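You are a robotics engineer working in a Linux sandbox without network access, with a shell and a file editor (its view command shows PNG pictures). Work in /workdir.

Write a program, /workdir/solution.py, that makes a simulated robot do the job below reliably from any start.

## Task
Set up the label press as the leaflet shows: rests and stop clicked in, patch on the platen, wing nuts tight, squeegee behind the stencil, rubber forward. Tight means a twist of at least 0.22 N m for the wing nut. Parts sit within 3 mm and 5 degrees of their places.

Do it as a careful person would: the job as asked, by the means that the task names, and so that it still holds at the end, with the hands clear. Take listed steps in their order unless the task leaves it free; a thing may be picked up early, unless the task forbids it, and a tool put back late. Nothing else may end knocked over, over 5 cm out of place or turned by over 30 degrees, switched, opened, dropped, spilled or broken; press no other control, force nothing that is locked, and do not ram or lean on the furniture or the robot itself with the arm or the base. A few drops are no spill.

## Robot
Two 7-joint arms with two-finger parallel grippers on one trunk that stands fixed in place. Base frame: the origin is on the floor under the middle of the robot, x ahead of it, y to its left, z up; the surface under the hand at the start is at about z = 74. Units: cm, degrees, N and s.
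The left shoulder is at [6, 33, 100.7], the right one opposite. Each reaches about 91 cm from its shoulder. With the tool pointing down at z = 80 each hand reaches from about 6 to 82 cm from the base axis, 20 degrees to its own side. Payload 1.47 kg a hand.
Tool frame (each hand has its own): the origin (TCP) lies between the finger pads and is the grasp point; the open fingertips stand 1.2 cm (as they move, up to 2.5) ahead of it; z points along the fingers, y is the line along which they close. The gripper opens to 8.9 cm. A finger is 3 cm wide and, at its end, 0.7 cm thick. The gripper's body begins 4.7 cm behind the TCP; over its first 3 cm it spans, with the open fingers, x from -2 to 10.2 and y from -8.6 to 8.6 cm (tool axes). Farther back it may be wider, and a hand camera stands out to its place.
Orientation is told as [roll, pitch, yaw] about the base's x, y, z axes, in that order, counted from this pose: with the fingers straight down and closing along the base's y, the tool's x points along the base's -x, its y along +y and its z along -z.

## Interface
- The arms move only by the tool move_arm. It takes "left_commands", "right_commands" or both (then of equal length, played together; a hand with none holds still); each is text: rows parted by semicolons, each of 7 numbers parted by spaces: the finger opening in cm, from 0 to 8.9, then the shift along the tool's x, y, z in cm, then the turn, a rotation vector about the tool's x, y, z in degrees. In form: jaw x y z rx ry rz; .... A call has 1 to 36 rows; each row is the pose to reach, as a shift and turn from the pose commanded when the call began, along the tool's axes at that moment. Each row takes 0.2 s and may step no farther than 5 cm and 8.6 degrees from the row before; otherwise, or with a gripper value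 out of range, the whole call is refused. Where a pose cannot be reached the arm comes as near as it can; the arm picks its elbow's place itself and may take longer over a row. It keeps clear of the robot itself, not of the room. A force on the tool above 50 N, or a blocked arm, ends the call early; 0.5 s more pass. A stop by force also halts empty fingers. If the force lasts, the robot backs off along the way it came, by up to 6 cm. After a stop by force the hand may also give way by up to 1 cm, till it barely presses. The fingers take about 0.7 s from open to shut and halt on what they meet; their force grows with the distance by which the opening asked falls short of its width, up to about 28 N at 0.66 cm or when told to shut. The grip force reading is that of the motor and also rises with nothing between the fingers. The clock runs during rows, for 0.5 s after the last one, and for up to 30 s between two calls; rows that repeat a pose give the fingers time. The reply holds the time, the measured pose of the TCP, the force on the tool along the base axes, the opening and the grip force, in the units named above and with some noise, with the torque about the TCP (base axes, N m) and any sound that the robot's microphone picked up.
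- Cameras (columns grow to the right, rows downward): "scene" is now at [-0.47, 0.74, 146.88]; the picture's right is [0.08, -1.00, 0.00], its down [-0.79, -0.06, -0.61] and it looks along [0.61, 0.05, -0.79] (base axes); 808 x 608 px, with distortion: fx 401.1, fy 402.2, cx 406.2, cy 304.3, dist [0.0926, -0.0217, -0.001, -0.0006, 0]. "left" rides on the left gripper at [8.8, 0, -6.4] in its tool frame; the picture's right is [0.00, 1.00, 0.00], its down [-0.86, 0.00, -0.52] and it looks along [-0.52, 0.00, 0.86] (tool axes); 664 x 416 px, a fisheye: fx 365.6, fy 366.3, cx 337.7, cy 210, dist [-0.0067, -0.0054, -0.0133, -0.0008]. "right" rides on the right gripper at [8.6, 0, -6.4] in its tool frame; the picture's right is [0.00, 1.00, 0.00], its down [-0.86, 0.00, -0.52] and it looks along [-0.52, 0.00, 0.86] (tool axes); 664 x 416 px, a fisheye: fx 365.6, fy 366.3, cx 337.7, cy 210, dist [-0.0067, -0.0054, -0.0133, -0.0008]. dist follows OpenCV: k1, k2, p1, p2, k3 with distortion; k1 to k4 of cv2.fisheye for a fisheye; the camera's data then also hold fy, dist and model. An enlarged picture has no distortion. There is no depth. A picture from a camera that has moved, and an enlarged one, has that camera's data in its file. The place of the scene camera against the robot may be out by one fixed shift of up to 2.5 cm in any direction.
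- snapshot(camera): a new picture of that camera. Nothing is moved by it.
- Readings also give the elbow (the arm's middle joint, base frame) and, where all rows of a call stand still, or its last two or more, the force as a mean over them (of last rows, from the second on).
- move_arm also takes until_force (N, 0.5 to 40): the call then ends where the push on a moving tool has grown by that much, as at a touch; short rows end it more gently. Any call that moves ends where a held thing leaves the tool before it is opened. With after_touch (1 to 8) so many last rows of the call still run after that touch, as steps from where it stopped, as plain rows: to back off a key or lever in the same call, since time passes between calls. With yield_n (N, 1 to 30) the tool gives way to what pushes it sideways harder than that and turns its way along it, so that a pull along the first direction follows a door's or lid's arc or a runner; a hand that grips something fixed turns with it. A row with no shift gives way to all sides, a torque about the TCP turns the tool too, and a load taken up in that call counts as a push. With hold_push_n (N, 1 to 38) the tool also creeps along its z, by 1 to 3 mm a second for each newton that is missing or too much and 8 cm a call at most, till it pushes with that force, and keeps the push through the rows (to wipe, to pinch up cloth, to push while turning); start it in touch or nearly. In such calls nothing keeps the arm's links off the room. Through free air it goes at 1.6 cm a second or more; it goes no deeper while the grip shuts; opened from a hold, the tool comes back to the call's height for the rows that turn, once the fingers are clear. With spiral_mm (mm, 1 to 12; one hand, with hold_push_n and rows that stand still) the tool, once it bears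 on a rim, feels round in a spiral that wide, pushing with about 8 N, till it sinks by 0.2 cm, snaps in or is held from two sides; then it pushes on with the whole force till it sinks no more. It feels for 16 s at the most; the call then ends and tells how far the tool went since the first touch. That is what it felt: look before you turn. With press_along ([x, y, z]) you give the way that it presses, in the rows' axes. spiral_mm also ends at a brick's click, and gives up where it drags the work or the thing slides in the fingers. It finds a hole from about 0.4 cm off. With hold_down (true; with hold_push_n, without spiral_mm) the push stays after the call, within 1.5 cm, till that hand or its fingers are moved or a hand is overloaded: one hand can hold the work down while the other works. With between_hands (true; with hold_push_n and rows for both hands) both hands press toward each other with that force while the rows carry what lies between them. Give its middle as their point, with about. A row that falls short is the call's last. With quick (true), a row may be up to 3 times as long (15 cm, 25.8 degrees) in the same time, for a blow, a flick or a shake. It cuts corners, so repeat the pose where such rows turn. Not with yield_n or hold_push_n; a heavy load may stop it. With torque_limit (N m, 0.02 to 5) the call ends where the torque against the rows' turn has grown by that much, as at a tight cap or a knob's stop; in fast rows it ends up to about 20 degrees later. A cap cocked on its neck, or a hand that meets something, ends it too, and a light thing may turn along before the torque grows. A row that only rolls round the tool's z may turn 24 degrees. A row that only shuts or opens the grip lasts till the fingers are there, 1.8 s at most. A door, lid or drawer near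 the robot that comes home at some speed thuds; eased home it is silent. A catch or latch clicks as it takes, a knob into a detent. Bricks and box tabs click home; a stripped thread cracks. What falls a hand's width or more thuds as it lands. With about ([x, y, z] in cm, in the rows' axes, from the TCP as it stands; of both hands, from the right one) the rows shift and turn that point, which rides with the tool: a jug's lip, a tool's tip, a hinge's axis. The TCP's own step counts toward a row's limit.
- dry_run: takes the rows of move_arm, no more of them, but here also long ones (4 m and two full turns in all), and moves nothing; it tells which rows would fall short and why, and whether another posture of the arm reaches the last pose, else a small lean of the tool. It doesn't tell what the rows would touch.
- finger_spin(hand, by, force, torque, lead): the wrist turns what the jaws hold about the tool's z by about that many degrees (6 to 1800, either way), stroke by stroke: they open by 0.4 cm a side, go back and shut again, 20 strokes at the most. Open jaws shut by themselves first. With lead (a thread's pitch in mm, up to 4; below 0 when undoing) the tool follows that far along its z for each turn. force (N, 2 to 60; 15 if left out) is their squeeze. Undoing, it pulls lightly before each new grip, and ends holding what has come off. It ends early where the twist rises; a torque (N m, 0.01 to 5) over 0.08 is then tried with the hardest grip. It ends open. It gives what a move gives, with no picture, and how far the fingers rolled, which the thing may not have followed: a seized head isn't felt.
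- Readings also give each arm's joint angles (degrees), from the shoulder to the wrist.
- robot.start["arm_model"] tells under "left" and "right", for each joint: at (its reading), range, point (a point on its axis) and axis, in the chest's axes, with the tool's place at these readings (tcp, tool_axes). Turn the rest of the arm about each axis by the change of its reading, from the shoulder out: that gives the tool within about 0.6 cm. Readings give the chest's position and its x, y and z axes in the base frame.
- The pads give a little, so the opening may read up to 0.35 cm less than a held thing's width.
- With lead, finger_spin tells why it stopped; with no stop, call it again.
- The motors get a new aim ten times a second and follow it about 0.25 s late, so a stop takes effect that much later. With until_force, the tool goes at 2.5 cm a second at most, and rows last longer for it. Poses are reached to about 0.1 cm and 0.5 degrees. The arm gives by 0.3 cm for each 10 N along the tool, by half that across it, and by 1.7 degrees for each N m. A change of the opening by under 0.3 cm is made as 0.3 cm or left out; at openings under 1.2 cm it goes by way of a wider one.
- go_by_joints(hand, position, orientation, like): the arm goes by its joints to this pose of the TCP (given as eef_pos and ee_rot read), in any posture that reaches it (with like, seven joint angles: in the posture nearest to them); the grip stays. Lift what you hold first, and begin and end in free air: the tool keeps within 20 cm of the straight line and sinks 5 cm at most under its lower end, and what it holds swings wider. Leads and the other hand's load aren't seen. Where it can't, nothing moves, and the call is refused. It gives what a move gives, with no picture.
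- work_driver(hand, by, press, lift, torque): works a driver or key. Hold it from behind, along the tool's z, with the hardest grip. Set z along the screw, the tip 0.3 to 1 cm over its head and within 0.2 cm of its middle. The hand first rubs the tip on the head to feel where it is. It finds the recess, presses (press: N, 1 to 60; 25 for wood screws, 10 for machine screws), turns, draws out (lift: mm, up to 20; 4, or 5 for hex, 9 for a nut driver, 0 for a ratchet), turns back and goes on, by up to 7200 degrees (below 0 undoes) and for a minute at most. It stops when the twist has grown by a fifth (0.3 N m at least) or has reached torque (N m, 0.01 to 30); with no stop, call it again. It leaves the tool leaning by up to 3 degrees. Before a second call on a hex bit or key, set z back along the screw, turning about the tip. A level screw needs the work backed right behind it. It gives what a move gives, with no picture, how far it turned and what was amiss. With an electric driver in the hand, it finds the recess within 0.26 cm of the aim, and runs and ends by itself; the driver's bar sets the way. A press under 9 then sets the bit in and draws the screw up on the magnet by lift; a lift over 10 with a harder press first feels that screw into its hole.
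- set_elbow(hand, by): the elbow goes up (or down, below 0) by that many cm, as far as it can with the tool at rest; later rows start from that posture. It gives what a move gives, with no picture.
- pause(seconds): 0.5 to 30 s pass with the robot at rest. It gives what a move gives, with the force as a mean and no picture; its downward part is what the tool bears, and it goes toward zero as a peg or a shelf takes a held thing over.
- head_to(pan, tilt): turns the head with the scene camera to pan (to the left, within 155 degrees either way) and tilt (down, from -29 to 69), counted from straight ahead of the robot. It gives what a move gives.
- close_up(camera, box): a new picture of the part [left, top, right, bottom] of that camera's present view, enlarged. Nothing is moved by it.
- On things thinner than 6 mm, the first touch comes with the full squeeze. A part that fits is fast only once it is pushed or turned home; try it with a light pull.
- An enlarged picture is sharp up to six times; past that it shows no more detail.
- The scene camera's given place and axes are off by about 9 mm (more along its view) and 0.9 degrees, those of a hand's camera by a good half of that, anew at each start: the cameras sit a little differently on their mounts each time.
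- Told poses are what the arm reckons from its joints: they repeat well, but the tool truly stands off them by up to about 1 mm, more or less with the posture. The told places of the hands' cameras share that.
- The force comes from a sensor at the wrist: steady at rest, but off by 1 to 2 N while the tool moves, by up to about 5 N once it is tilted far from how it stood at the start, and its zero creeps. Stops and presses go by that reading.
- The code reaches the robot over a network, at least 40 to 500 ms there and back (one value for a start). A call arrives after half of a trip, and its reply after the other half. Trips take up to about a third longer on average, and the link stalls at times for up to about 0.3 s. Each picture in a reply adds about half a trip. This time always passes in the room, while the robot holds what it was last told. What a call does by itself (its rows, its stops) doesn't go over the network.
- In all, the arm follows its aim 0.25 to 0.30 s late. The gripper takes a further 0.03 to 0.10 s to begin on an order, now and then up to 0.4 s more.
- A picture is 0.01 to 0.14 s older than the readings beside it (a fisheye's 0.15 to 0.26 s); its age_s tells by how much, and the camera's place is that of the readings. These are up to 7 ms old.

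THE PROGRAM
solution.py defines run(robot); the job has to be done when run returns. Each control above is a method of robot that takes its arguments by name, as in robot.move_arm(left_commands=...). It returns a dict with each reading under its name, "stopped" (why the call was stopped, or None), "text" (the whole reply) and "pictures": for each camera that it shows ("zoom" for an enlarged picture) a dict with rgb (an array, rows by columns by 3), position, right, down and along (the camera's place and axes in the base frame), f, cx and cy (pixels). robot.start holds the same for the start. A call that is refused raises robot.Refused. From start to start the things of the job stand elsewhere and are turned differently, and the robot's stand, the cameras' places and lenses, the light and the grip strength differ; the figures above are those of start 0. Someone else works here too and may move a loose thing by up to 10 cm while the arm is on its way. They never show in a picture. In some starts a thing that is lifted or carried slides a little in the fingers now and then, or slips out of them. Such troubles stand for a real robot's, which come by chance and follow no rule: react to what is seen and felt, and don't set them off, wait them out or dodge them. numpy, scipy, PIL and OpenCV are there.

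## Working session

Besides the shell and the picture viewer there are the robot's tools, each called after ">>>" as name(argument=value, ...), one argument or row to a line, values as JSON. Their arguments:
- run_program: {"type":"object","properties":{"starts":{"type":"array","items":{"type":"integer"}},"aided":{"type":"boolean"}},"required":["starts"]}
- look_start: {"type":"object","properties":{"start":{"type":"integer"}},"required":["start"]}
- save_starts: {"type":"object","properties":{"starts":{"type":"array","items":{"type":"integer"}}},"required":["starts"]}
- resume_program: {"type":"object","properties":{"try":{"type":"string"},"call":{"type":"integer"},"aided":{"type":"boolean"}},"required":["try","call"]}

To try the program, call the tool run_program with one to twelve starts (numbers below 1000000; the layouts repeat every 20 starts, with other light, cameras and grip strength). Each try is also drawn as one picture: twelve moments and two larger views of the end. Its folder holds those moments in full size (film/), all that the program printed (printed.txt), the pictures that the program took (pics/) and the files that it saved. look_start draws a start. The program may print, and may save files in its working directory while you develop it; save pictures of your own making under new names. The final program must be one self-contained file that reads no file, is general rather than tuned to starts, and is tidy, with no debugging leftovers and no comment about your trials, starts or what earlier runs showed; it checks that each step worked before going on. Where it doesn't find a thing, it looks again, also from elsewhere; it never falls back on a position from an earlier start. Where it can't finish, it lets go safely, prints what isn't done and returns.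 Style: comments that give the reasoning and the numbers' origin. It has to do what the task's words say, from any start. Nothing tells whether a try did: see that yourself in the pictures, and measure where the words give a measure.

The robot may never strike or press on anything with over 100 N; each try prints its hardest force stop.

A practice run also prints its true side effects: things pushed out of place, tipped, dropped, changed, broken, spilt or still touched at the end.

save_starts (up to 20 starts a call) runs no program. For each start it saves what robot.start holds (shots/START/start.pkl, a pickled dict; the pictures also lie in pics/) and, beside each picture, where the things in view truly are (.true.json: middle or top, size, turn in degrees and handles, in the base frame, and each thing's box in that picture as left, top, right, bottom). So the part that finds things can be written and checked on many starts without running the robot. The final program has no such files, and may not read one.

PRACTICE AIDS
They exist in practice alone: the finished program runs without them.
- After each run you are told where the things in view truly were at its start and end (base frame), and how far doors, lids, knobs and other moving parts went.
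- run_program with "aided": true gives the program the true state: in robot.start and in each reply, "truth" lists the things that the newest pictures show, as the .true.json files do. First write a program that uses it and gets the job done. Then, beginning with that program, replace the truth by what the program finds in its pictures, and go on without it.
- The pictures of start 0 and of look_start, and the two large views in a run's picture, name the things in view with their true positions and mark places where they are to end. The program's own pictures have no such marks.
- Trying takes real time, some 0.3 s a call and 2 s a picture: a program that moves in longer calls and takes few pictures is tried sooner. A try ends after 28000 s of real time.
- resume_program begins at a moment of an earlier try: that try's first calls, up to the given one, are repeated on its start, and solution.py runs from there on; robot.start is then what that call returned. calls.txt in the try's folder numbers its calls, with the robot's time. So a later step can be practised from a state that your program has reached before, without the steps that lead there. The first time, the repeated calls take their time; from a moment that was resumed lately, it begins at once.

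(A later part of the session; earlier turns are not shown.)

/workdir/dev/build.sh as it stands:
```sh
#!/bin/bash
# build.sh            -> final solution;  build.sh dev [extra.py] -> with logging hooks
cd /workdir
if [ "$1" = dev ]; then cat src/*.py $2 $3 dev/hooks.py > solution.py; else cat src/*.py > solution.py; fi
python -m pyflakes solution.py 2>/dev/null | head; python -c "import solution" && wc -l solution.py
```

>>> run_program(
  starts=[718,713,705,717,708,700],
  aided=true,
)

```text
start 718: the program ran to its end; ended at 1138 s after 610 calls; force stops 0; side effects: none; picture: runs/030_start718/film.png
truly, at the start (base frame, cm): white platen middle [33.1, 35.7, 75.1], turned -100.0 degrees; black patch middle [45.1, -35.3, 75.8], turned -71.0 degrees; orange spacer middle [62.4, -15.0, 74.4], turned 163.0 degrees; orange spacer middle [65.9, -32.5, 74.4], turned 121.0 degrees; violet label screen middle [53.6, 39.6, 74.9], turned 117.0 degrees; clamp bar middle [26.5, 15.8, 74.5], turned 74.0 degrees; label squeegee middle [33.1, -28.2, 74.8], turned 149.0 degrees; red screen rest middle [51.6, -14.5, 76.6], turned -71.0 degrees; red screen rest middle [53.2, -19.3, 76.6], turned -71.0 degrees; yellow side stop middle [54.8, -24.0, 77.4], turned -71.0 degrees; wing nut middle [38.9, -16.3, 75.1], turned -108.0 degrees; wing nut middle [46.0, -26.0, 75.1], turned -103.0 degrees; blue hinge plate middle [54.1, 5.0, 79.3], turned to 70.0 degrees (shut 0.0, open 70.0); patch rest middle [45.1, -35.3, 74.8], turned -71.0 degrees; stop holder middle [53.2, -19.3, 75.0], turned -71.0 degrees
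truly, at the end (base frame, cm): white platen middle [39.5, 5.0, 76.9], turned 90.0 degrees; black patch middle [39.5, 4.9, 77.8], turned 90.0 degrees; orange spacer middle [50.6, -0.5, 77.9], turned 165.0 degrees; orange spacer middle [50.6, 10.6, 77.9], turned 144.0 degrees; violet label screen middle [42.7, 4.9, 79.2], turned -90.0 degrees; clamp bar middle [50.6, 4.9, 80.6], turned 90.0 degrees; label squeegee middle [45.4, 5.0, 79.3], turned 90.0 degrees; red screen rest middle [33.8, 12.0, 76.4], turned -35.0 degrees; red screen rest middle [33.8, -2.0, 76.4], turned -38.0 degrees; yellow side stop middle [45.0, -6.0, 77.2], turned -58.0 degrees; wing nut middle [50.6, -0.5, 82.9], turned 165.0 degrees; wing nut middle [50.6, 10.5, 82.9], turned 175.0 degrees; patch rest middle [45.1, -35.3, 74.8], turned -71.0 degrees; stop holder middle [53.2, -19.2, 75.0], turned -71.0 degrees
truly, parts that move: blue hinge plate turns from 0 (shut) to 70 (open) degrees: 70 at the start, -0 to 70 on the way, -0 at the end
The press is set up.

start 713: the program ran to its end; ended at 1335 s after 716 calls; force stops 0; side effects: none; picture: runs/030_start713/film.png
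truly, at the start (base frame, cm): white platen middle [33.0, 37.5, 75.1], turned -87.0 degrees; black patch middle [42.8, -32.0, 75.8], turned -92.0 degrees; orange spacer middle [34.2, -29.3, 74.4], turned 10.0 degrees; orange spacer middle [57.7, -11.7, 74.4], turned -127.0 degrees; violet label screen middle [49.9, 44.3, 74.9], turned 88.0 degrees; clamp bar middle [25.9, 28.6, 74.5], turned -92.0 degrees; label squeegee middle [31.2, -15.2, 74.8], turned -176.0 degrees; red screen rest middle [55.5, -21.1, 76.6], turned -101.0 degrees; red screen rest middle [54.5, -26.0, 76.6], turned -101.0 degrees; yellow side stop middle [53.5, -30.9, 77.4], turned -101.0 degrees; wing nut middle [43.0, -15.0, 74.9], turned 35.0 degrees; wing nut middle [30.6, -23.6, 74.9], turned -128.0 degrees; patch rest middle [42.8, -32.0, 74.8], turned -92.0 degrees; blue hinge plate middle [54.1, 5.0, 79.3], turned to 70.0 degrees (shut 0.0, open 70.0); stop holder middle [54.5, -26.0, 75.0], turned -101.0 degrees
truly, at the end (base frame, cm): white platen middle [39.5, 5.0, 76.9], turned 90.0 degrees; black patch middle [39.5, 5.0, 77.8], turned -90.0 degrees; orange spacer middle [50.5, 10.5, 77.9], turned 8.0 degrees; orange spacer middle [50.6, -0.5, 77.9], turned -155.0 degrees; violet label screen middle [42.6, 5.0, 79.2], turned -90.0 degrees; clamp bar middle [50.6, 4.9, 80.6], turned -90.0 degrees; label squeegee middle [45.4, 5.2, 79.3], turned 90.0 degrees; red screen rest middle [33.8, 12.0, 76.4], turned -55.0 degrees; red screen rest middle [33.8, -2.0, 76.4], turned -62.0 degrees; yellow side stop middle [45.0, -6.0, 77.2], turned -60.0 degrees; wing nut middle [50.6, -0.5, 82.9], turned -14.0 degrees; wing nut middle [50.6, 10.5, 82.9], turned -5.0 degrees; patch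 rest middle [42.9, -32.0, 74.8], turned -92.0 degrees; stop holder middle [54.5, -26.0, 75.0], turned -101.0 degrees
truly, parts that move: blue hinge plate turns from 0 (shut) to 70 (open) degrees: 70 at the start, -0 to 70 on the way, -0 at the end
put a spacer on the left stud: the fingers shut to 1.6 cm where the spacer was
The press is set up.

start 705: the program ran to its end; ended at 1076 s after 645 calls; force stops 0; side effects: none; picture: runs/030_start705/film.png
truly, at the start (base frame, cm): white platen middle [39.3, 34.3, 75.1], turned -76.0 degrees; black patch middle [34.8, -35.2, 75.8], turned -108.0 degrees; orange spacer middle [56.4, -9.3, 74.4], turned 157.0 degrees; orange spacer middle [25.4, 6.8, 74.4], turned -101.0 degrees; violet label screen middle [57.6, 30.1, 74.9], turned -79.0 degrees; clamp bar middle [29.9, 31.3, 74.5], turned 88.0 degrees; label squeegee middle [35.4, -19.3, 74.8], turned 91.0 degrees; red screen rest middle [53.2, -21.0, 76.6], turned -84.0 degrees; red screen rest middle [53.7, -25.9, 76.6], turned -84.0 degrees; yellow side stop middle [54.2, -30.9, 77.4], turned -84.0 degrees; wing nut middle [48.7, -14.6, 74.9], turned -161.0 degrees; wing nut middle [45.4, -22.8, 75.1], turned -54.0 degrees; blue hinge plate middle [54.1, 5.0, 79.3], turned to 70.0 degrees (shut 0.0, open 70.0); stop holder middle [53.7, -25.9, 75.0], turned -84.0 degrees; patch rest middle [34.8, -35.2, 74.8], turned -108.0 degrees; press leaflet middle [72.2, -8.0, 87.3], turned -82.0 degrees
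truly, at the end (base frame, cm): white platen middle [39.5, 5.0, 76.9], turned -90.0 degrees; black patch middle [39.5, 5.0, 77.8], turned -90.0 degrees; orange spacer middle [50.6, -0.4, 77.9], turned -114.0 degrees; orange spacer middle [50.6, 10.5, 77.9], turned -72.0 degrees; violet label screen middle [42.6, 5.0, 79.2], turned -90.0 degrees; clamp bar middle [50.6, 5.0, 80.6], turned 90.0 degrees; label squeegee middle [45.4, 5.2, 79.3], turned 90.0 degrees; red screen rest middle [33.8, 12.0, 76.4], turned -34.0 degrees; red screen rest middle [33.8, -2.0, 76.4], turned -45.0 degrees; yellow side stop middle [45.0, -6.0, 77.2], turned -47.0 degrees; wing nut middle [50.6, 10.5, 82.9], turned -5.0 degrees; wing nut middle [50.6, -0.5, 82.9], turned 167.0 degrees; patch rest middle [34.8, -35.2, 74.8], turned -108.0 degrees; stop holder middle [53.7, -25.9, 75.0], turned -84.0 degrees
truly, parts that move: blue hinge plate turns from 0 (shut) to 70 (open) degrees: 70 at the start, -0 to 70 on the way, -0 at the end
The press is set up.

start 717: the program ran to its end; ended at 1133 s after 682 calls; force stops 0; side effects: none; picture: runs/030_start717/film.png
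truly, at the start (base frame, cm): white platen middle [44.6, 27.4, 75.1], turned -68.0 degrees; black patch middle [48.2, -36.9, 75.8], turned -75.0 degrees; orange spacer middle [51.9, -27.2, 74.4], turned -143.0 degrees; orange spacer middle [35.5, -10.1, 74.4], turned 20.0 degrees; violet label screen middle [70.3, 29.8, 74.9], turned -70.0 degrees; clamp bar middle [36.2, 7.8, 74.5], turned -84.0 degrees; label squeegee middle [37.3, -23.5, 74.8], turned 107.0 degrees; red screen rest middle [60.3, -19.8, 74.9], turned 10.0 degrees; red screen rest middle [62.7, -31.7, 76.6], turned -105.0 degrees; yellow side stop middle [61.4, -36.5, 77.4], turned -105.0 degrees; wing nut middle [48.9, -19.7, 75.1], turned -95.0 degrees; wing nut middle [54.1, -21.4, 74.9], turned -80.0 degrees; blue hinge plate middle [64.1, 0.0, 79.3], turned to 70.0 degrees (shut 0.0, open 70.0); patch rest middle [48.2, -36.9, 74.8], turned -75.0 degrees; stop holder middle [62.7, -31.7, 75.0], turned -105.0 degrees; press leaflet middle [81.7, -11.3, 87.3], turned -99.0 degrees
truly, at the end (base frame, cm): white platen middle [49.5, 0.0, 76.9], turned -90.0 degrees; black patch middle [49.5, 0.0, 77.8], turned 90.0 degrees; orange spacer middle [60.5, -5.5, 77.9], turned -134.0 degrees; orange spacer middle [60.6, 5.5, 77.9], turned 7.0 degrees; violet label screen middle [52.7, 0.0, 79.2], turned -90.0 degrees; clamp bar middle [60.6, 0.0, 80.6], turned -90.0 degrees; label squeegee middle [55.3, 0.0, 79.3], turned 90.0 degrees; red screen rest middle [43.8, -7.0, 76.4], turned -60.0 degrees; red screen rest middle [43.8, 7.0, 76.4], turned -58.0 degrees; yellow side stop middle [55.0, -11.0, 77.2], turned -85.0 degrees; wing nut middle [60.6, -5.5, 82.9], turned 158.0 degrees; wing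 nut middle [60.6, 5.5, 82.9], turned -76.0 degrees; patch rest middle [48.2, -36.9, 74.8], turned -75.0 degrees; stop holder middle [62.7, -31.7, 75.0], turned -105.0 degrees
truly, parts that move: blue hinge plate turns from 0 (shut) to 70 (open) degrees: 70 at the start, -0 to 70 on the way, -0 at the end
The press is set up.

start 708: the program ran to its end; ended at 1096 s after 631 calls; force stops 0; side effects: none; picture: runs/030_start708/film.png
truly, at the start (base frame, cm): white platen middle [40.2, 29.3, 75.1], turned -89.0 degrees; black patch middle [43.4, -41.2, 75.8], turned -66.0 degrees; orange spacer middle [58.6, -36.1, 74.4], turned -5.0 degrees; orange spacer middle [66.7, -13.6, 74.4], turned -45.0 degrees; violet label screen middle [55.2, 26.6, 74.9], turned -178.0 degrees; clamp bar middle [33.7, 26.8, 74.5], turned -90.0 degrees; label squeegee middle [41.7, -26.6, 74.8], turned 55.0 degrees; red screen rest middle [54.7, -18.8, 76.6], turned -55.0 degrees; red screen rest middle [57.5, -22.9, 76.6], turned -55.0 degrees; yellow side stop middle [60.4, -27.0, 77.4], turned -55.0 degrees; wing nut middle [46.5, -16.8, 75.1], turned -90.0 degrees; wing nut middle [48.8, -26.1, 75.1], turned -90.0 degrees; stop holder middle [57.5, -22.9, 75.0], turned -55.0 degrees; patch rest middle [43.4, -41.2, 74.8], turned -66.0 degrees; blue hinge plate middle [59.1, 0.0, 79.3], turned to 70.0 degrees (shut 0.0, open 70.0)
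truly, at the end (base frame, cm): white platen middle [44.5, 0.0, 76.9], turned -89.0 degrees; black patch middle [44.5, 0.1, 77.8], turned 90.0 degrees; orange spacer middle [55.6, 5.5, 77.9], turned 25.0 degrees; orange spacer middle [55.6, -5.5, 77.9], turned -71.0 degrees; violet label screen middle [47.7, 0.0, 79.2], turned -90.0 degrees; clamp bar middle [55.7, 0.0, 80.6], turned -90.0 degrees; label squeegee middle [50.4, 0.0, 79.3], turned 91.0 degrees; red screen rest middle [38.8, 7.0, 76.4], turned -22.0 degrees; red screen rest middle [38.8, -7.0, 76.4], turned -34.0 degrees; yellow side stop middle [50.0, -11.0, 77.2], turned -23.0 degrees; wing nut middle [55.6, -5.5, 82.9], turned 93.0 degrees; wing nut middle [55.6, 5.5, 82.9], turned 168.0 degrees; patch rest middle [43.4, -41.2, 74.8], turned -66.0 degrees; stop holder middle [57.5, -22.9, 75.0], turned -55.0 degrees
truly, parts that move: blue hinge plate turns from 0 (shut) to 70 (open) degrees: 70 at the start, -0 to 70 on the way, -0 at the end
The press is set up.

start 700: the program ran to its end; ended at 1070 s after 634 calls; force stops 0; side effects: none; picture: runs/030_start700/film.png
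truly, at the start (base frame, cm): white platen middle [53.9, 43.0, 75.1], turned -72.0 degrees; black patch middle [52.9, -27.0, 75.8], turned -96.0 degrees; orange spacer middle [56.9, -35.4, 74.4], turned -55.0 degrees; orange spacer middle [61.9, -26.4, 74.4], turned 126.0 degrees; violet label screen middle [74.9, 44.9, 74.9], turned 59.0 degrees; clamp bar middle [43.1, 30.1, 74.5], turned 66.0 degrees; label squeegee middle [43.2, -19.9, 74.8], turned 70.0 degrees; red screen rest middle [71.1, -16.7, 76.6], turned -107.0 degrees; red screen rest middle [69.6, -21.5, 76.6], turned -107.0 degrees; yellow side stop middle [68.2, -26.3, 77.4], turned -107.0 degrees; wing nut middle [58.5, -8.3, 75.1], turned -117.0 degrees; wing nut middle [52.3, -9.1, 75.1], turned -124.0 degrees; patch rest middle [52.9, -27.0, 74.8], turned -96.0 degrees; blue hinge plate middle [69.1, 10.0, 79.3], turned to 70.0 degrees (shut 0.0, open 70.0); stop holder middle [69.6, -21.5, 75.0], turned -107.0 degrees
truly, at the end (base frame, cm): white platen middle [54.5, 10.0, 76.9], turned -90.0 degrees; black patch middle [54.6, 10.0, 77.8], turned -90.0 degrees; orange spacer middle [65.6, 15.5, 77.9], turned -35.0 degrees; orange spacer middle [65.6, 4.6, 77.9], turned 154.0 degrees; violet label screen middle [57.7, 10.0, 79.2], turned -90.0 degrees; clamp bar middle [65.7, 10.0, 80.6], turned -90.0 degrees; label squeegee middle [60.4, 9.9, 79.3], turned 91.0 degrees; red screen rest middle [48.8, 17.0, 76.4], turned -74.0 degrees; red screen rest middle [48.8, 3.0, 76.4], turned -88.0 degrees; yellow side stop middle [60.0, -1.0, 77.2], turned -81.0 degrees; wing nut middle [65.6, 4.5, 82.9], turned 105.0 degrees; wing nut middle [65.6, 15.5, 82.9], turned 113.0 degrees; patch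 rest middle [52.9, -27.0, 74.8], turned -96.0 degrees
truly, parts that move: blue hinge plate turns from 0 (shut) to 70 (open) degrees: 70 at the start, -0 to 70 on the way, -0 at the end
The press is set up.
```

```bash
cd /workdir; cp dev/solution_028.py solution.py; for r in runs/030_*; do echo $r; grep "calshare" $r/log.txt | tr '\n' ' '; echo; grep " calib" $r/log.txt | sed 's/\[.*\] \[/[/; s/  */ /g' | tr '\n' ' '; echo; grep "Trace\|Error\|CHECK \(patch\|squ\)" $r/log.txt | cut -c1-110; done; python - <<'E'
import glob,re,numpy as np,collections
D=collections.defaultdict(list)
for f in sorted(glob.glob('/workdir/runs/030*/log.txt')):
    name=None;last=None
    for l in open(f):
        m=re.match(r'PICK (\w+)',l)
        if m: name=m.group(1)
        m=re.match(r' lower left (\S+)',l)
        if m: last=float(m.group(1))
        if l.startswith('CHECK') and last is not None: D[name].append(last); last=None
for k,v in D.items(): print(k,sorted(v))
E
```

```text
runs/030_start700
 calshare 0.79  calshare 0.80  calshare 0.77  calshare 0.77 
 calib left [69.55 10.03 73.99 0. 0. 0.01]  calib left [69.55 10.03 73.96 0. 0. 0.02]  calib right [69.59 10.07 74.08 0. 0. 0.06]  calib right [69.59 10.07 74.02 0. 0. 0.06] 
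CHECK patch 3 score 0.87 share 0.81 miss [ 0.14 -0.01  0.   -0.38] fit vs truth [0.04 0.05 0.07] tilt 0 goal v
CHECK squeegee 3 score 0.68 share 0.76 miss [-0.02 -0.09  0.    0.57] fit vs truth [-0.03  0.07 -0.03] tilt 0 
runs/030_start705
 calshare 0.80  calshare 0.79  calshare 0.75  calshare 0.75 
 calib left [54.54 5.06 74.06 0. 0. 0.12]  calib left [54.54 5.06 74.02 0. 0. 0.12]  calib right [54.47 5.03 74.08 0. 0. 0.09]  calib right [54.47 5.03 74.02 0. 0. 0.08] 
CHECK patch 3 score 0.87 share 0.80 miss [ 0.03 -0.06  0.   -0.31] fit vs truth [-0.1  -0.05  0.07] tilt 0 goa
CHECK squeegee 3 score 0.68 share 0.77 miss [ 0.03  0.17  0.   -0.32] fit vs truth [-0.1  -0.02 -0.03] tilt 0 
runs/030_start708
 calshare 0.79  calshare 0.80  calshare 0.78  calshare 0.79 
 calib left [59.56 0.01 74.05 0. 0. 0.08]  calib left [59.56 0.01 74.04 0. 0. 0.08]  calib right [59.66 0.12 74.2 0. 0. 0.03]  calib right [59.66 0.13 74.18 0. 0. 0.03] 
CHECK patch 3 score 0.88 share 0.85 miss [ 0.03  0.1   0.   -0.12] fit vs truth [0.09 0.12 0.23] tilt 0 goal v
CHECK squeegee 3 score 0.68 share 0.78 miss [-0.03 -0.01  0.    0.51] fit vs truth [0.03 0.11 0.13] tilt 0 goa
runs/030_start713
 calshare 0.80  calshare 0.81  calshare 0.77  calshare 0.77 
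 calib left [54.46 5.08 74.02 0. 0. 0.08]  calib left [54.45 5.08 74. 0. 0. 0.08]  calib right [54.51 5.08 73.96 0. 0. 0.08]  calib right [54.51 5.08 73.91 0. 0. 0.09] 
CHECK patch 3 score 0.88 share 0.83 miss [ 0.07 -0.07  0.   -0.21] fit vs truth [-0.02 -0.01 -0.04] tilt 0 goa
CHECK squeegee 3 score 0.70 share 0.77 miss [-0.01  0.18  0.   -0.4 ] fit vs truth [-0.11  0.05 -0.14] tilt 0 
runs/030_start717
 calshare 0.79  calshare 0.80  calshare 0.75  calshare 0.75 
 calib left [64.62 0.08 74.11 0. 0. 0.11]  calib left [64.62 0.08 74.08 0. 0. 0.11]  calib right [64.48 -0.14 73.95 0. 0. -0.13]  calib right [64.48 -0.14 73.99 0. 0. -0.14] 
CHECK patch 3 score 0.88 share 0.84 miss [ 0.02 -0.06  0.   -0.36] fit vs truth [-0.09 -0.17  0.04] tilt 0 goa
CHECK squeegee 3 score 0.68 share 0.74 miss [-0.07  0.06  0.   -0.1 ] fit vs truth [-0.09 -0.06 -0.06] tilt 0 
runs/030_start718
 calshare 0.80  calshare 0.80  calshare 0.78  calshare 0.79 
 calib left [54.5 4.94 74.03 0. 0. -0.01]  calib left [54.5 4.94 74.01 0. 0. -0.01]  calib right [54.51 5.04 74.05 0. 0. 0.02]  calib right [54.52 5.04 74. 0. 0. 0.02] 
CHECK patch 3 score 0.89 share 0.87 miss [ 0.09 -0.09  0.    0.12] fit vs truth [0.01 0.04 0.05] tilt 0 goal v
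CHECK squeegee 3 score 0.71 share 0.81 miss [-0.03  0.01  0.   -0.21] fit vs truth [-0.11  0.04 -0.05] tilt 0 
rest [0.01, 0.01, 0.02, 0.02, 0.03, 0.03, 0.03, 0.04, 0.04, 0.04, 0.04, 0.06]
stop [-0.17, 0.01, 0.02, 0.02, 0.03, 0.04]
platen [-0.3, -0.03, -0.01, 0.01, 0.02, 0.02]
patch [-0.02, -0.01, 0.07, 0.09, 0.09, 0.12]
spacer [-0.04, -0.04, -0.03, -0.03, -0.02, -0.02, -0.01, -0.01, 0.0, 0.01, 0.02, 0.03]
screen [-0.03, -0.01, 0.0, 0.0, 0.01, 0.01]
bar [-0.06, -0.02, 0.0, 0.02, 0.02, 0.03]
squeegee [0.06, 0.09, 0.12, 0.13, 0.14, 0.19]
```

```bash
cd /workdir; dev/build.sh; awk 'length($0)>100' src/*.py; cp solution.py dev/solution_031.py; grep -n "log(\|_STATE\|experiment" solution.py | head
```

```text
2029 solution.py
289:        red, green, blue = cv2.split(np.log(cv2.GaussianBlur(np.float32(self.rgb), (0, 0), 1) + 6))
```

>>> run_program(
  starts=[720,721,722,723,724,725,726,727,728,729],
)

```text
start 720: the program ran to its end; ended at 1688 s after 852 calls; force stops 0; side effects: none; picture: runs/031_start720/film.png
truly, at the start (base frame, cm): white platen middle [53.9, 43.0, 75.1], turned -72.0 degrees; black patch middle [52.9, -27.0, 75.8], turned -96.0 degrees; orange spacer middle [56.9, -35.4, 74.4], turned -55.0 degrees; orange spacer middle [61.9, -26.4, 74.4], turned 126.0 degrees; violet label screen middle [74.9, 44.9, 74.9], turned 59.0 degrees; clamp bar middle [43.1, 30.1, 74.5], turned 66.0 degrees; label squeegee middle [43.2, -19.9, 74.8], turned 70.0 degrees; red screen rest middle [71.1, -16.7, 76.6], turned -107.0 degrees; red screen rest middle [69.6, -21.5, 76.6], turned -107.0 degrees; yellow side stop middle [68.2, -26.3, 77.4], turned -107.0 degrees; wing nut middle [58.5, -8.3, 75.1], turned -117.0 degrees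; wing nut middle [52.3, -9.1, 75.1], turned -124.0 degrees; patch rest middle [52.9, -27.0, 74.8], turned -96.0 degrees; blue hinge plate middle [69.1, 10.0, 79.3], turned to 70.0 degrees (shut 0.0, open 70.0); stop holder middle [69.6, -21.5, 75.0], turned -107.0 degrees
truly, at the end (base frame, cm): white platen middle [54.5, 9.9, 76.9], turned -90.0 degrees; black patch middle [54.6, 10.0, 77.8], turned -90.0 degrees; orange spacer middle [65.6, 15.5, 77.9], turned 89.0 degrees; orange spacer middle [65.6, 4.5, 77.9], turned 145.0 degrees; violet label screen middle [57.7, 10.0, 79.2], turned -90.0 degrees; clamp bar middle [65.7, 9.9, 80.6], turned -90.0 degrees; label squeegee middle [60.3, 10.1, 79.3], turned 90.0 degrees; red screen rest middle [48.8, 17.0, 76.4], turned -73.0 degrees; red screen rest middle [48.8, 3.0, 76.4], turned -82.0 degrees; yellow side stop middle [60.0, -1.0, 77.2], turned -98.0 degrees; wing nut middle [65.6, 4.5, 82.2], turned 15.0 degrees; wing nut middle [65.6, 15.5, 82.2], turned 23.0 degrees; patch rest middle [52.9, -27.0, 74.8], turned -96.0 degrees
truly, parts that move: blue hinge plate turns from 0 (shut) to 70 (open) degrees: 70 at the start, -0 to 70 on the way, -0 at the end
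put a spacer on the left stud: the spacer did not come up
lay the squeegee behind the stencil: the right hand did not get to [60. 10. 86.]: stopped in row 7 (right hand): the held thing left the tool; the commanded pose is now the measured one
The press is set up.

start 721: the program ran to its end; ended at 1513 s after 833 calls; force stops 0; side effects: none; picture: runs/031_start721/film.png
truly, at the start (base frame, cm): white platen middle [41.5, 46.8, 75.1], turned -92.0 degrees; black patch middle [49.7, -26.3, 75.8], turned -99.0 degrees; orange spacer middle [37.5, -0.5, 74.4], turned 72.0 degrees; orange spacer middle [37.1, 5.8, 74.4], turned -52.0 degrees; violet label screen middle [64.8, 45.2, 74.9], turned 86.0 degrees; clamp bar middle [34.9, 22.8, 74.5], turned 104.0 degrees; label squeegee middle [45.9, -7.6, 74.8], turned 60.0 degrees; red screen rest middle [62.9, -8.1, 76.6], turned -94.0 degrees; red screen rest middle [62.5, -13.1, 76.6], turned -94.0 degrees; yellow side stop middle [62.2, -18.1, 77.4], turned -94.0 degrees; wing nut middle [55.9, -6.9, 74.9], turned 178.0 degrees; wing nut middle [51.7, -17.5, 75.1], turned -91.0 degrees; blue hinge plate middle [64.1, 15.0, 79.3], turned to 70.0 degrees (shut 0.0, open 70.0); patch rest middle [49.7, -26.3, 74.8], turned -99.0 degrees; stop holder middle [62.5, -13.1, 75.0], turned -94.0 degrees
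truly, at the end (base frame, cm): white platen middle [49.5, 15.1, 76.9], turned 90.0 degrees; black patch middle [49.6, 14.9, 77.8], turned -90.0 degrees; orange spacer middle [60.7, 20.5, 77.9], turned 133.0 degrees; orange spacer middle [60.7, 9.5, 77.9], turned -53.0 degrees; violet label screen middle [52.6, 15.0, 79.2], turned -90.0 degrees; clamp bar middle [60.7, 15.0, 80.6], turned 90.0 degrees; label squeegee middle [55.5, 15.1, 79.3], turned 90.0 degrees; red screen rest middle [43.8, 22.0, 76.4], turned -95.0 degrees; red screen rest middle [43.8, 8.0, 76.4], turned -58.0 degrees; yellow side stop middle [55.0, 4.1, 77.2], turned -89.0 degrees; wing nut middle [60.6, 20.5, 82.2], turned -154.0 degrees; wing nut middle [60.6, 9.5, 82.2], turned 76.0 degrees; patch rest middle [49.7, -26.3, 74.8], turned -99.0 degrees
truly, parts that move: blue hinge plate turns from 0 (shut) to 70 (open) degrees: 70 at the start, -0 to 70 on the way, -0 at the end
The press is set up.

start 722: the program ran to its end; ended at 1796 s after 902 calls; force stops 0; side effects: none; picture: runs/031_start722/film.png
truly, at the start (base frame, cm): white platen middle [32.8, 36.1, 75.1], turned -97.0 degrees; black patch middle [47.2, -31.2, 75.8], turned -69.0 degrees; orange spacer middle [25.3, 20.9, 74.4], turned -82.0 degrees; orange spacer middle [28.6, -22.2, 74.4], turned 22.0 degrees; violet label screen middle [49.9, 42.0, 74.9], turned 177.0 degrees; clamp bar middle [23.7, 46.4, 74.5], turned -92.0 degrees; label squeegee middle [33.2, -11.3, 74.8], turned -81.0 degrees; red screen rest middle [60.2, -9.8, 76.6], turned -97.0 degrees; red screen rest middle [59.6, -14.8, 76.6], turned -97.0 degrees; yellow side stop middle [59.0, -19.8, 77.4], turned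 -97.0 degrees; wing nut middle [45.3, -7.3, 75.1], turned -90.0 degrees; wing nut middle [51.0, -10.3, 74.9], turned -49.0 degrees; blue hinge plate middle [54.1, 10.0, 79.3], turned to 70.0 degrees (shut 0.0, open 70.0); patch rest middle [47.2, -31.2, 74.8], turned -69.0 degrees; stop holder middle [59.6, -14.8, 75.0], turned -97.0 degrees; press leaflet middle [76.3, 16.7, 87.3], turned -87.0 degrees
truly, at the end (base frame, cm): white platen middle [39.5, 9.9, 76.9], turned 90.0 degrees; black patch middle [39.6, 10.0, 77.8], turned 90.0 degrees; orange spacer middle [50.6, 4.4, 77.9], turned -52.0 degrees; orange spacer middle [50.7, 15.4, 77.9], turned -40.0 degrees; violet label screen middle [42.6, 10.0, 79.2], turned -90.0 degrees; clamp bar middle [50.7, 9.9, 80.6], turned 90.0 degrees; label squeegee middle [45.5, 9.9, 79.3], turned 90.0 degrees; red screen rest middle [33.8, 17.0, 76.4], turned -102.0 degrees; red screen rest middle [33.8, 3.0, 76.4], turned -74.0 degrees; yellow side stop middle [45.0, -1.0, 77.2], turned -87.0 degrees; wing nut middle [50.6, 4.5, 82.2], turned 72.0 degrees; wing nut middle [50.6, 15.5, 82.2], turned 7.0 degrees; patch rest middle [47.3, -31.2, 74.8], turned -69.0 degrees
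truly, parts that move: blue hinge plate turns from 0 (shut) to 70 (open) degrees: 70 at the start, -0 to 70 on the way, -0 at the end
put a spacer on the left stud: the right hand did not get to [51. 16. 87.]: stopped in row 8 (right hand): the held thing left the tool; the commanded pose is now the measured one
lay the squeegee behind the stencil: the right hand did not get to [45. 10. 86.]: stopped in row 20 (right hand): the held thing left the tool; the commanded pose is now the measured one
The press is set up.

start 723: the program ran to its end; ended at 1566 s after 808 calls; force stops 0; side effects: none; picture: runs/031_start723/film.png
truly, at the start (base frame, cm): white platen middle [42.1, 33.9, 75.1], turned -97.0 degrees; black patch middle [40.6, -35.2, 75.8], turned -80.0 degrees; orange spacer middle [68.2, -7.4, 74.4], turned -88.0 degrees; orange spacer middle [30.9, -7.5, 74.4], turned 157.0 degrees; violet label screen middle [59.4, 41.0, 74.9], turned 4.0 degrees; clamp bar middle [33.1, 33.1, 74.5], turned 75.0 degrees; label squeegee middle [35.2, -22.7, 74.8], turned -119.0 degrees; red screen rest middle [55.0, -15.9, 76.6], turned -57.0 degrees; red screen rest middle [57.7, -20.1, 76.6], turned -57.0 degrees; yellow side stop middle [60.5, -24.3, 77.4], turned -57.0 degrees; wing nut middle [46.9, -13.4, 74.9], turned -155.0 degrees; wing nut middle [44.4, -22.3, 75.1], turned -81.0 degrees; blue hinge plate middle [59.1, 5.0, 79.3], turned to 70.0 degrees (shut 0.0, open 70.0); patch rest middle [40.6, -35.2, 74.8], turned -80.0 degrees; stop holder middle [57.7, -20.1, 75.0], turned -57.0 degrees; press leaflet middle [82.2, 2.9, 87.3], turned -89.0 degrees
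truly, at the end (base frame, cm): white platen middle [44.6, 5.0, 76.9], turned 90.0 degrees; black patch middle [44.4, 5.0, 77.8], turned 90.0 degrees; orange spacer middle [55.6, -0.5, 77.9], turned -88.0 degrees; orange spacer middle [55.6, 10.4, 77.9], turned -175.0 degrees; violet label screen middle [47.7, 5.0, 79.2], turned -90.0 degrees; clamp bar middle [55.6, 5.0, 80.6], turned -90.0 degrees; label squeegee middle [50.4, 5.1, 79.3], turned 90.0 degrees; red screen rest middle [38.8, 12.0, 76.4], turned -20.0 degrees; red screen rest middle [38.8, -2.0, 76.4], turned -49.0 degrees; yellow side stop middle [50.0, -6.0, 77.2], turned -25.0 degrees; wing nut middle [55.6, 10.5, 82.2], turned 77.0 degrees; wing nut middle [55.6, -0.5, 82.2], turned 73.0 degrees; patch rest middle [40.6, -35.2, 74.8], turned -80.0 degrees; stop holder middle [57.7, -20.1, 75.0], turned -57.0 degrees
truly, parts that move: blue hinge plate turns from 0 (shut) to 70 (open) degrees: 70 at the start, -0 to 70 on the way, -0 at the end
The press is set up.

start 724: the program ran to its end; ended at 1919 s after 913 calls; force stops 0; side effects: none; picture: runs/031_start724/film.png
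truly, at the start (base frame, cm): white platen middle [42.0, 34.6, 75.1], turned -89.0 degrees; black patch middle [42.4, -37.8, 75.8], turned -71.0 degrees; orange spacer middle [30.6, -9.3, 74.4], turned 124.0 degrees; orange spacer middle [64.1, -5.2, 74.4], turned 4.0 degrees; violet label screen middle [57.0, 38.8, 74.9], turned 94.0 degrees; clamp bar middle [31.7, 22.0, 74.5], turned 66.0 degrees; label squeegee middle [39.6, -21.6, 74.8], turned 98.0 degrees; red screen rest middle [55.2, -27.2, 76.6], turned -91.0 degrees; red screen rest middle [55.1, -32.2, 76.6], turned -91.0 degrees; yellow side stop middle [55.0, -37.2, 77.4], turned -91.0 degrees; wing nut middle [58.5, -20.1, 75.1], turned -67.0 degrees; wing nut middle [49.6, -31.0, 75.1], turned -92.0 degrees; blue hinge plate middle [59.1, 0.0, 79.3], turned to 70.0 degrees (shut 0.0, open 70.0); patch rest middle [42.4, -37.8, 74.8], turned -71.0 degrees; stop holder middle [55.1, -32.2, 75.0], turned -91.0 degrees; press leaflet middle [80.4, -7.9, 87.3], turned -80.0 degrees
truly, at the end (base frame, cm): white platen middle [44.5, 0.0, 76.9], turned 90.0 degrees; black patch middle [44.5, 0.0, 77.8], turned 90.0 degrees; orange spacer middle [55.6, 5.5, 77.9], turned 123.0 degrees; orange spacer middle [55.6, -5.5, 77.9], turned 38.0 degrees; violet label screen middle [47.7, -0.1, 79.2], turned -90.0 degrees; clamp bar middle [55.7, 0.0, 80.6], turned -90.0 degrees; label squeegee middle [50.3, 0.0, 79.3], turned 90.0 degrees; red screen rest middle [38.8, 7.0, 76.4], turned -50.0 degrees; red screen rest middle [38.8, -7.0, 76.4], turned -67.0 degrees; yellow side stop middle [50.0, -11.0, 77.2], turned -49.0 degrees; wing nut middle [55.6, -5.5, 82.2], turned 56.0 degrees; wing nut middle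 [55.6, 5.5, 82.2], turned 174.0 degrees; patch rest middle [42.4, -37.8, 74.8], turned -71.0 degrees; stop holder middle [55.1, -32.2, 75.0], turned -91.0 degrees
truly, parts that move: blue hinge plate turns from 0 (shut) to 70 (open) degrees: 70 at the start, -0 to 70 on the way, -0 at the end
tighten a wing nut on the left stud: the right hand did not get to [56.  5. 88.]: stopped in row 7 (right hand): the held thing left the tool; the commanded pose is now the measured one
The press is set up.

start 725: the program ran to its end; ended at 1426 s after 820 calls; force stops 0; side effects: none; picture: runs/031_start725/film.png
truly, at the start (base frame, cm): white platen middle [39.3, 34.3, 75.1], turned -76.0 degrees; black patch middle [34.8, -35.2, 75.8], turned -108.0 degrees; orange spacer middle [56.4, -9.3, 74.4], turned 157.0 degrees; orange spacer middle [25.4, 6.8, 74.4], turned -101.0 degrees; violet label screen middle [57.6, 30.1, 74.9], turned -79.0 degrees; clamp bar middle [29.9, 31.3, 74.5], turned 88.0 degrees; label squeegee middle [35.4, -19.3, 74.8], turned 91.0 degrees; red screen rest middle [53.2, -21.0, 76.6], turned -84.0 degrees; red screen rest middle [53.7, -25.9, 76.6], turned -84.0 degrees; yellow side stop middle [54.2, -30.9, 77.4], turned -84.0 degrees; wing nut middle [48.7, -14.6, 74.9], turned -161.0 degrees; wing nut middle [45.4, -22.8, 75.1], turned -54.0 degrees; stop holder middle [53.7, -25.9, 75.0], turned -84.0 degrees; patch rest middle [34.8, -35.2, 74.8], turned -108.0 degrees; blue hinge plate middle [54.1, 5.0, 79.3], turned to 70.0 degrees (shut 0.0, open 70.0); press leaflet middle [72.2, -8.0, 87.3], turned -82.0 degrees
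truly, at the end (base frame, cm): white platen middle [39.5, 5.1, 76.9], turned -90.0 degrees; black patch middle [39.5, 5.0, 77.8], turned -90.0 degrees; orange spacer middle [50.6, -0.4, 77.9], turned 157.0 degrees; orange spacer middle [50.6, 10.4, 77.9], turned -78.0 degrees; violet label screen middle [42.6, 4.9, 79.2], turned -90.0 degrees; clamp bar middle [50.7, 5.0, 80.6], turned 90.0 degrees; label squeegee middle [45.4, 5.1, 79.3], turned 90.0 degrees; red screen rest middle [33.8, 12.0, 76.4], turned -47.0 degrees; red screen rest middle [33.8, -2.0, 76.4], turned -24.0 degrees; yellow side stop middle [45.0, -6.0, 77.2], turned -50.0 degrees; wing nut middle [50.6, 10.5, 82.2], turned -100.0 degrees; wing nut middle [50.6, -0.5, 82.2], turned 77.0 degrees; patch rest middle [34.8, -35.2, 74.8], turned -108.0 degrees; stop holder middle [53.7, -26.0, 75.0], turned -84.0 degrees
truly, parts that move: blue hinge plate turns from 0 (shut) to 70 (open) degrees: 70 at the start, -0 to 70 on the way, -0 at the end
put a spacer on the right stud: the fingers shut to 1.6 cm where the spacer was
The press is set up.

start 726: the program ran to its end; ended at 1515 s after 805 calls; force stops 0; side effects: none; picture: runs/031_start726/film.png
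truly, at the start (base frame, cm): white platen middle [42.6, 31.3, 75.1], turned -58.0 degrees; black patch middle [53.0, -35.7, 75.8], turned -95.0 degrees; orange spacer middle [31.0, -3.2, 74.4], turned 116.0 degrees; orange spacer middle [31.1, 4.0, 74.4], turned -39.0 degrees; violet label screen middle [65.8, 37.4, 74.9], turned -49.0 degrees; clamp bar middle [30.0, 16.4, 74.5], turned 77.0 degrees; label squeegee middle [36.6, -27.8, 74.8], turned 75.0 degrees; red screen rest middle [59.0, -13.9, 76.6], turned -86.0 degrees; red screen rest middle [59.3, -18.9, 76.6], turned -86.0 degrees; yellow side stop middle [59.7, -23.9, 77.4], turned -86.0 degrees; wing nut middle [50.2, -17.0, 75.1], turned -96.0 degrees; wing nut middle [51.4, -25.6, 74.9], turned -150.0 degrees; blue hinge plate middle [59.1, 5.0, 79.3], turned to 70.0 degrees (shut 0.0, open 70.0); stop holder middle [59.3, -18.9, 75.0], turned -86.0 degrees; patch rest middle [53.0, -35.7, 74.8], turned -95.0 degrees; press leaflet middle [73.6, -0.5, 87.3], turned -91.0 degrees
truly, at the end (base frame, cm): white platen middle [44.5, 5.1, 76.9], turned -90.0 degrees; black patch middle [44.4, 5.0, 77.8], turned -90.0 degrees; orange spacer middle [55.5, -0.6, 77.9], turned 82.0 degrees; orange spacer middle [55.6, 10.6, 77.9], turned -9.0 degrees; violet label screen middle [47.6, 4.9, 79.2], turned -90.0 degrees; clamp bar middle [55.7, 4.9, 80.6], turned 90.0 degrees; label squeegee middle [50.3, 5.1, 79.3], turned 90.0 degrees; red screen rest middle [38.8, 12.0, 76.4], turned -53.0 degrees; red screen rest middle [38.8, -2.0, 76.4], turned -70.0 degrees; yellow side stop middle [50.0, -6.0, 77.2], turned -53.0 degrees; wing nut middle [55.6, -0.5, 82.2], turned 64.0 degrees; wing nut middle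 [55.6, 10.5, 82.2], turned -115.0 degrees; patch rest middle [53.0, -35.7, 74.8], turned -95.0 degrees
truly, parts that move: blue hinge plate turns from 0 (shut) to 70 (open) degrees: 70 at the start, -0 to 70 on the way, -0 at the end
The press is set up.

start 727: the program ran to its end; ended at 1737 s after 869 calls; force stops 0; side effects: none; picture: runs/031_start727/film.png
truly, at the start (base frame, cm): white platen middle [35.2, 29.8, 75.1], turned -113.0 degrees; black patch middle [39.0, -33.0, 75.8], turned -73.0 degrees; orange spacer middle [58.2, -19.4, 74.4], turned -96.0 degrees; orange spacer middle [25.7, -15.3, 74.4], turned 49.0 degrees; violet label screen middle [56.2, 32.6, 74.9], turned -72.0 degrees; clamp bar middle [24.1, 33.6, 74.5], turned -96.0 degrees; label squeegee middle [27.3, -25.6, 74.8], turned -133.0 degrees; red screen rest middle [52.7, -20.1, 76.6], turned -93.0 degrees; red screen rest middle [52.5, -25.1, 76.6], turned -93.0 degrees; yellow side stop middle [52.2, -30.1, 77.4], turned -93.0 degrees; wing nut middle [53.4, -13.6, 75.1], turned -120.0 degrees; wing nut middle [37.3, -15.6, 74.9], turned 98.0 degrees; blue hinge plate middle [54.1, 5.0, 79.3], turned to 70.0 degrees (shut 0.0, open 70.0); patch rest middle [39.0, -33.0, 74.8], turned -73.0 degrees; stop holder middle [52.5, -25.1, 75.0], turned -93.0 degrees; press leaflet middle [71.6, -2.7, 87.3], turned -89.0 degrees
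truly, at the end (base frame, cm): white platen middle [39.6, 4.9, 76.9], turned 90.0 degrees; black patch middle [39.5, 5.0, 77.8], turned -90.0 degrees; orange spacer middle [50.6, -0.5, 77.9], turned -31.0 degrees; orange spacer middle [50.7, 10.5, 77.9], turned 50.0 degrees; violet label screen middle [42.7, 5.0, 79.2], turned -90.0 degrees; clamp bar middle [50.7, 5.0, 80.6], turned 90.0 degrees; label squeegee middle [45.4, 5.2, 79.3], turned 90.0 degrees; red screen rest middle [33.8, 12.0, 76.4], turned -52.0 degrees; red screen rest middle [33.8, -2.0, 76.4], turned -32.0 degrees; yellow side stop middle [45.0, -6.0, 77.2], turned -63.0 degrees; wing nut middle [50.6, -0.5, 82.2], turned 71.0 degrees; wing nut middle [50.6, 10.5, 82.2], turned -99.0 degrees; patch rest middle [39.0, -33.0, 74.8], turned -73.0 degrees; stop holder middle [52.5, -25.1, 75.0], turned -93.0 degrees
truly, parts that move: blue hinge plate turns from 0 (shut) to 70 (open) degrees: 70 at the start, -0 to 70 on the way, -0 at the end
lay the patch on the platen: the right hand did not get to [39.  5. 82.]: stopped in row 13 (right hand): the held thing left the tool; the commanded pose is now the measured one
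The press is set up.

start 728: the program ran to its end; ended at 1431 s after 757 calls; force stops 0; side effects: none; picture: runs/031_start728/film.png
truly, at the start (base frame, cm): white platen middle [40.2, 29.3, 75.1], turned -89.0 degrees; black patch middle [43.4, -41.2, 75.8], turned -66.0 degrees; orange spacer middle [58.6, -36.1, 74.4], turned -5.0 degrees; orange spacer middle [66.7, -13.6, 74.4], turned -45.0 degrees; violet label screen middle [55.2, 26.6, 74.9], turned -178.0 degrees; clamp bar middle [33.7, 26.8, 74.5], turned -90.0 degrees; label squeegee middle [41.7, -26.6, 74.8], turned 55.0 degrees; red screen rest middle [54.7, -18.8, 76.6], turned -55.0 degrees; red screen rest middle [57.5, -22.9, 76.6], turned -55.0 degrees; yellow side stop middle [60.4, -27.0, 77.4], turned -55.0 degrees; wing nut middle [46.5, -16.8, 75.1], turned -90.0 degrees; wing nut middle [48.8, -26.1, 75.1], turned -90.0 degrees; blue hinge plate middle [59.1, 0.0, 79.3], turned to 70.0 degrees (shut 0.0, open 70.0); stop holder middle [57.5, -22.9, 75.0], turned -55.0 degrees; patch rest middle [43.4, -41.2, 74.8], turned -66.0 degrees
truly, at the end (base frame, cm): white platen middle [44.5, -0.1, 76.9], turned -90.0 degrees; black patch middle [44.5, -0.1, 77.8], turned 90.0 degrees; orange spacer middle [55.6, 5.4, 77.9], turned 28.0 degrees; violet label screen middle [47.7, 0.0, 79.2], turned -90.0 degrees; clamp bar middle [55.7, -0.1, 80.6], turned -90.0 degrees; label squeegee middle [50.5, -0.2, 79.3], turned 90.0 degrees; red screen rest middle [38.8, 7.0, 76.4], turned -22.0 degrees; red screen rest middle [38.8, -7.0, 76.4], turned -52.0 degrees; yellow side stop middle [50.0, -11.0, 77.2], turned -43.0 degrees; wing nut middle [55.6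, -5.5, 82.2], turned 66.0 degrees; wing nut middle [55.6, 5.5, 82.2], turned -32.0 degrees; patch rest middle [43.4, -41.2, 74.8], turned -66.0 degrees; stop holder middle [57.6, -22.9, 75.0], turned -55.0 degrees
truly, parts that move: blue hinge plate turns from 0 (shut) to 70 (open) degrees: 70 at the start, -0 to 70 on the way, -0 at the end
The press is set up.

start 729: the program ran to its end; ended at 1513 s after 812 calls; force stops 0; side effects: none; picture: runs/031_start729/film.png
truly, at the start (base frame, cm): white platen middle [38.9, 30.2, 75.1], turned -91.0 degrees; black patch middle [42.2, -28.1, 75.8], turned -90.0 degrees; orange spacer middle [74.6, -22.0, 74.4], turned 90.0 degrees; orange spacer middle [43.9, -42.5, 74.4], turned 74.0 degrees; violet label screen middle [57.2, 34.1, 74.9], turned 101.0 degrees; clamp bar middle [31.1, 32.1, 74.5], turned -90.0 degrees; label squeegee middle [36.2, -16.4, 74.8], turned 108.0 degrees; red screen rest middle [67.4, -8.2, 76.6], turned -124.0 degrees; red screen rest middle [64.6, -12.3, 76.6], turned -124.0 degrees; yellow side stop middle [61.8, -16.5, 77.4], turned -124.0 degrees; wing nut middle [53.5, -17.0, 74.9], turned -135.0 degrees; wing nut middle [53.4, -26.5, 75.1], turned -63.0 degrees; blue hinge plate middle [59.1, 5.0, 79.3], turned to 70.0 degrees (shut 0.0, open 70.0); patch rest middle [42.2, -28.1, 74.8], turned -90.0 degrees; stop holder middle [64.6, -12.3, 75.0], turned -124.0 degrees; press leaflet middle [82.5, 13.1, 87.3], turned -88.0 degrees
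truly, at the end (base frame, cm): white platen middle [44.5, 5.0, 76.9], turned -90.0 degrees; black patch middle [44.5, 5.0, 77.8], turned -90.0 degrees; orange spacer middle [55.7, -0.6, 77.9], turned 115.0 degrees; orange spacer middle [55.6, 10.6, 77.9], turned 130.0 degrees; violet label screen middle [47.7, 4.9, 79.2], turned -90.0 degrees; clamp bar middle [55.6, 5.0, 80.6], turned -90.0 degrees; label squeegee middle [50.4, 5.0, 79.3], turned 90.0 degrees; red screen rest middle [38.8, 12.0, 76.4], turned -73.0 degrees; red screen rest middle [38.8, -2.0, 76.4], turned -105.0 degrees; yellow side stop middle [50.0, -6.0, 77.2], turned -104.0 degrees; wing nut middle [55.6, 10.5, 82.2], turned 77.0 degrees; wing nut middle [55.6, -0.5, 82.2], turned 69.0 degrees; patch rest middle [42.2, -28.1, 74.8], turned -90.0 degrees
truly, parts that move: blue hinge plate turns from 0 (shut) to 70 (open) degrees: 70 at the start, -0 to 70 on the way, -0 at the end
The press is set up.
```

```bash
cd /workdir; cmp solution.py dev/solution_031.py && echo same
```

```text
same
```

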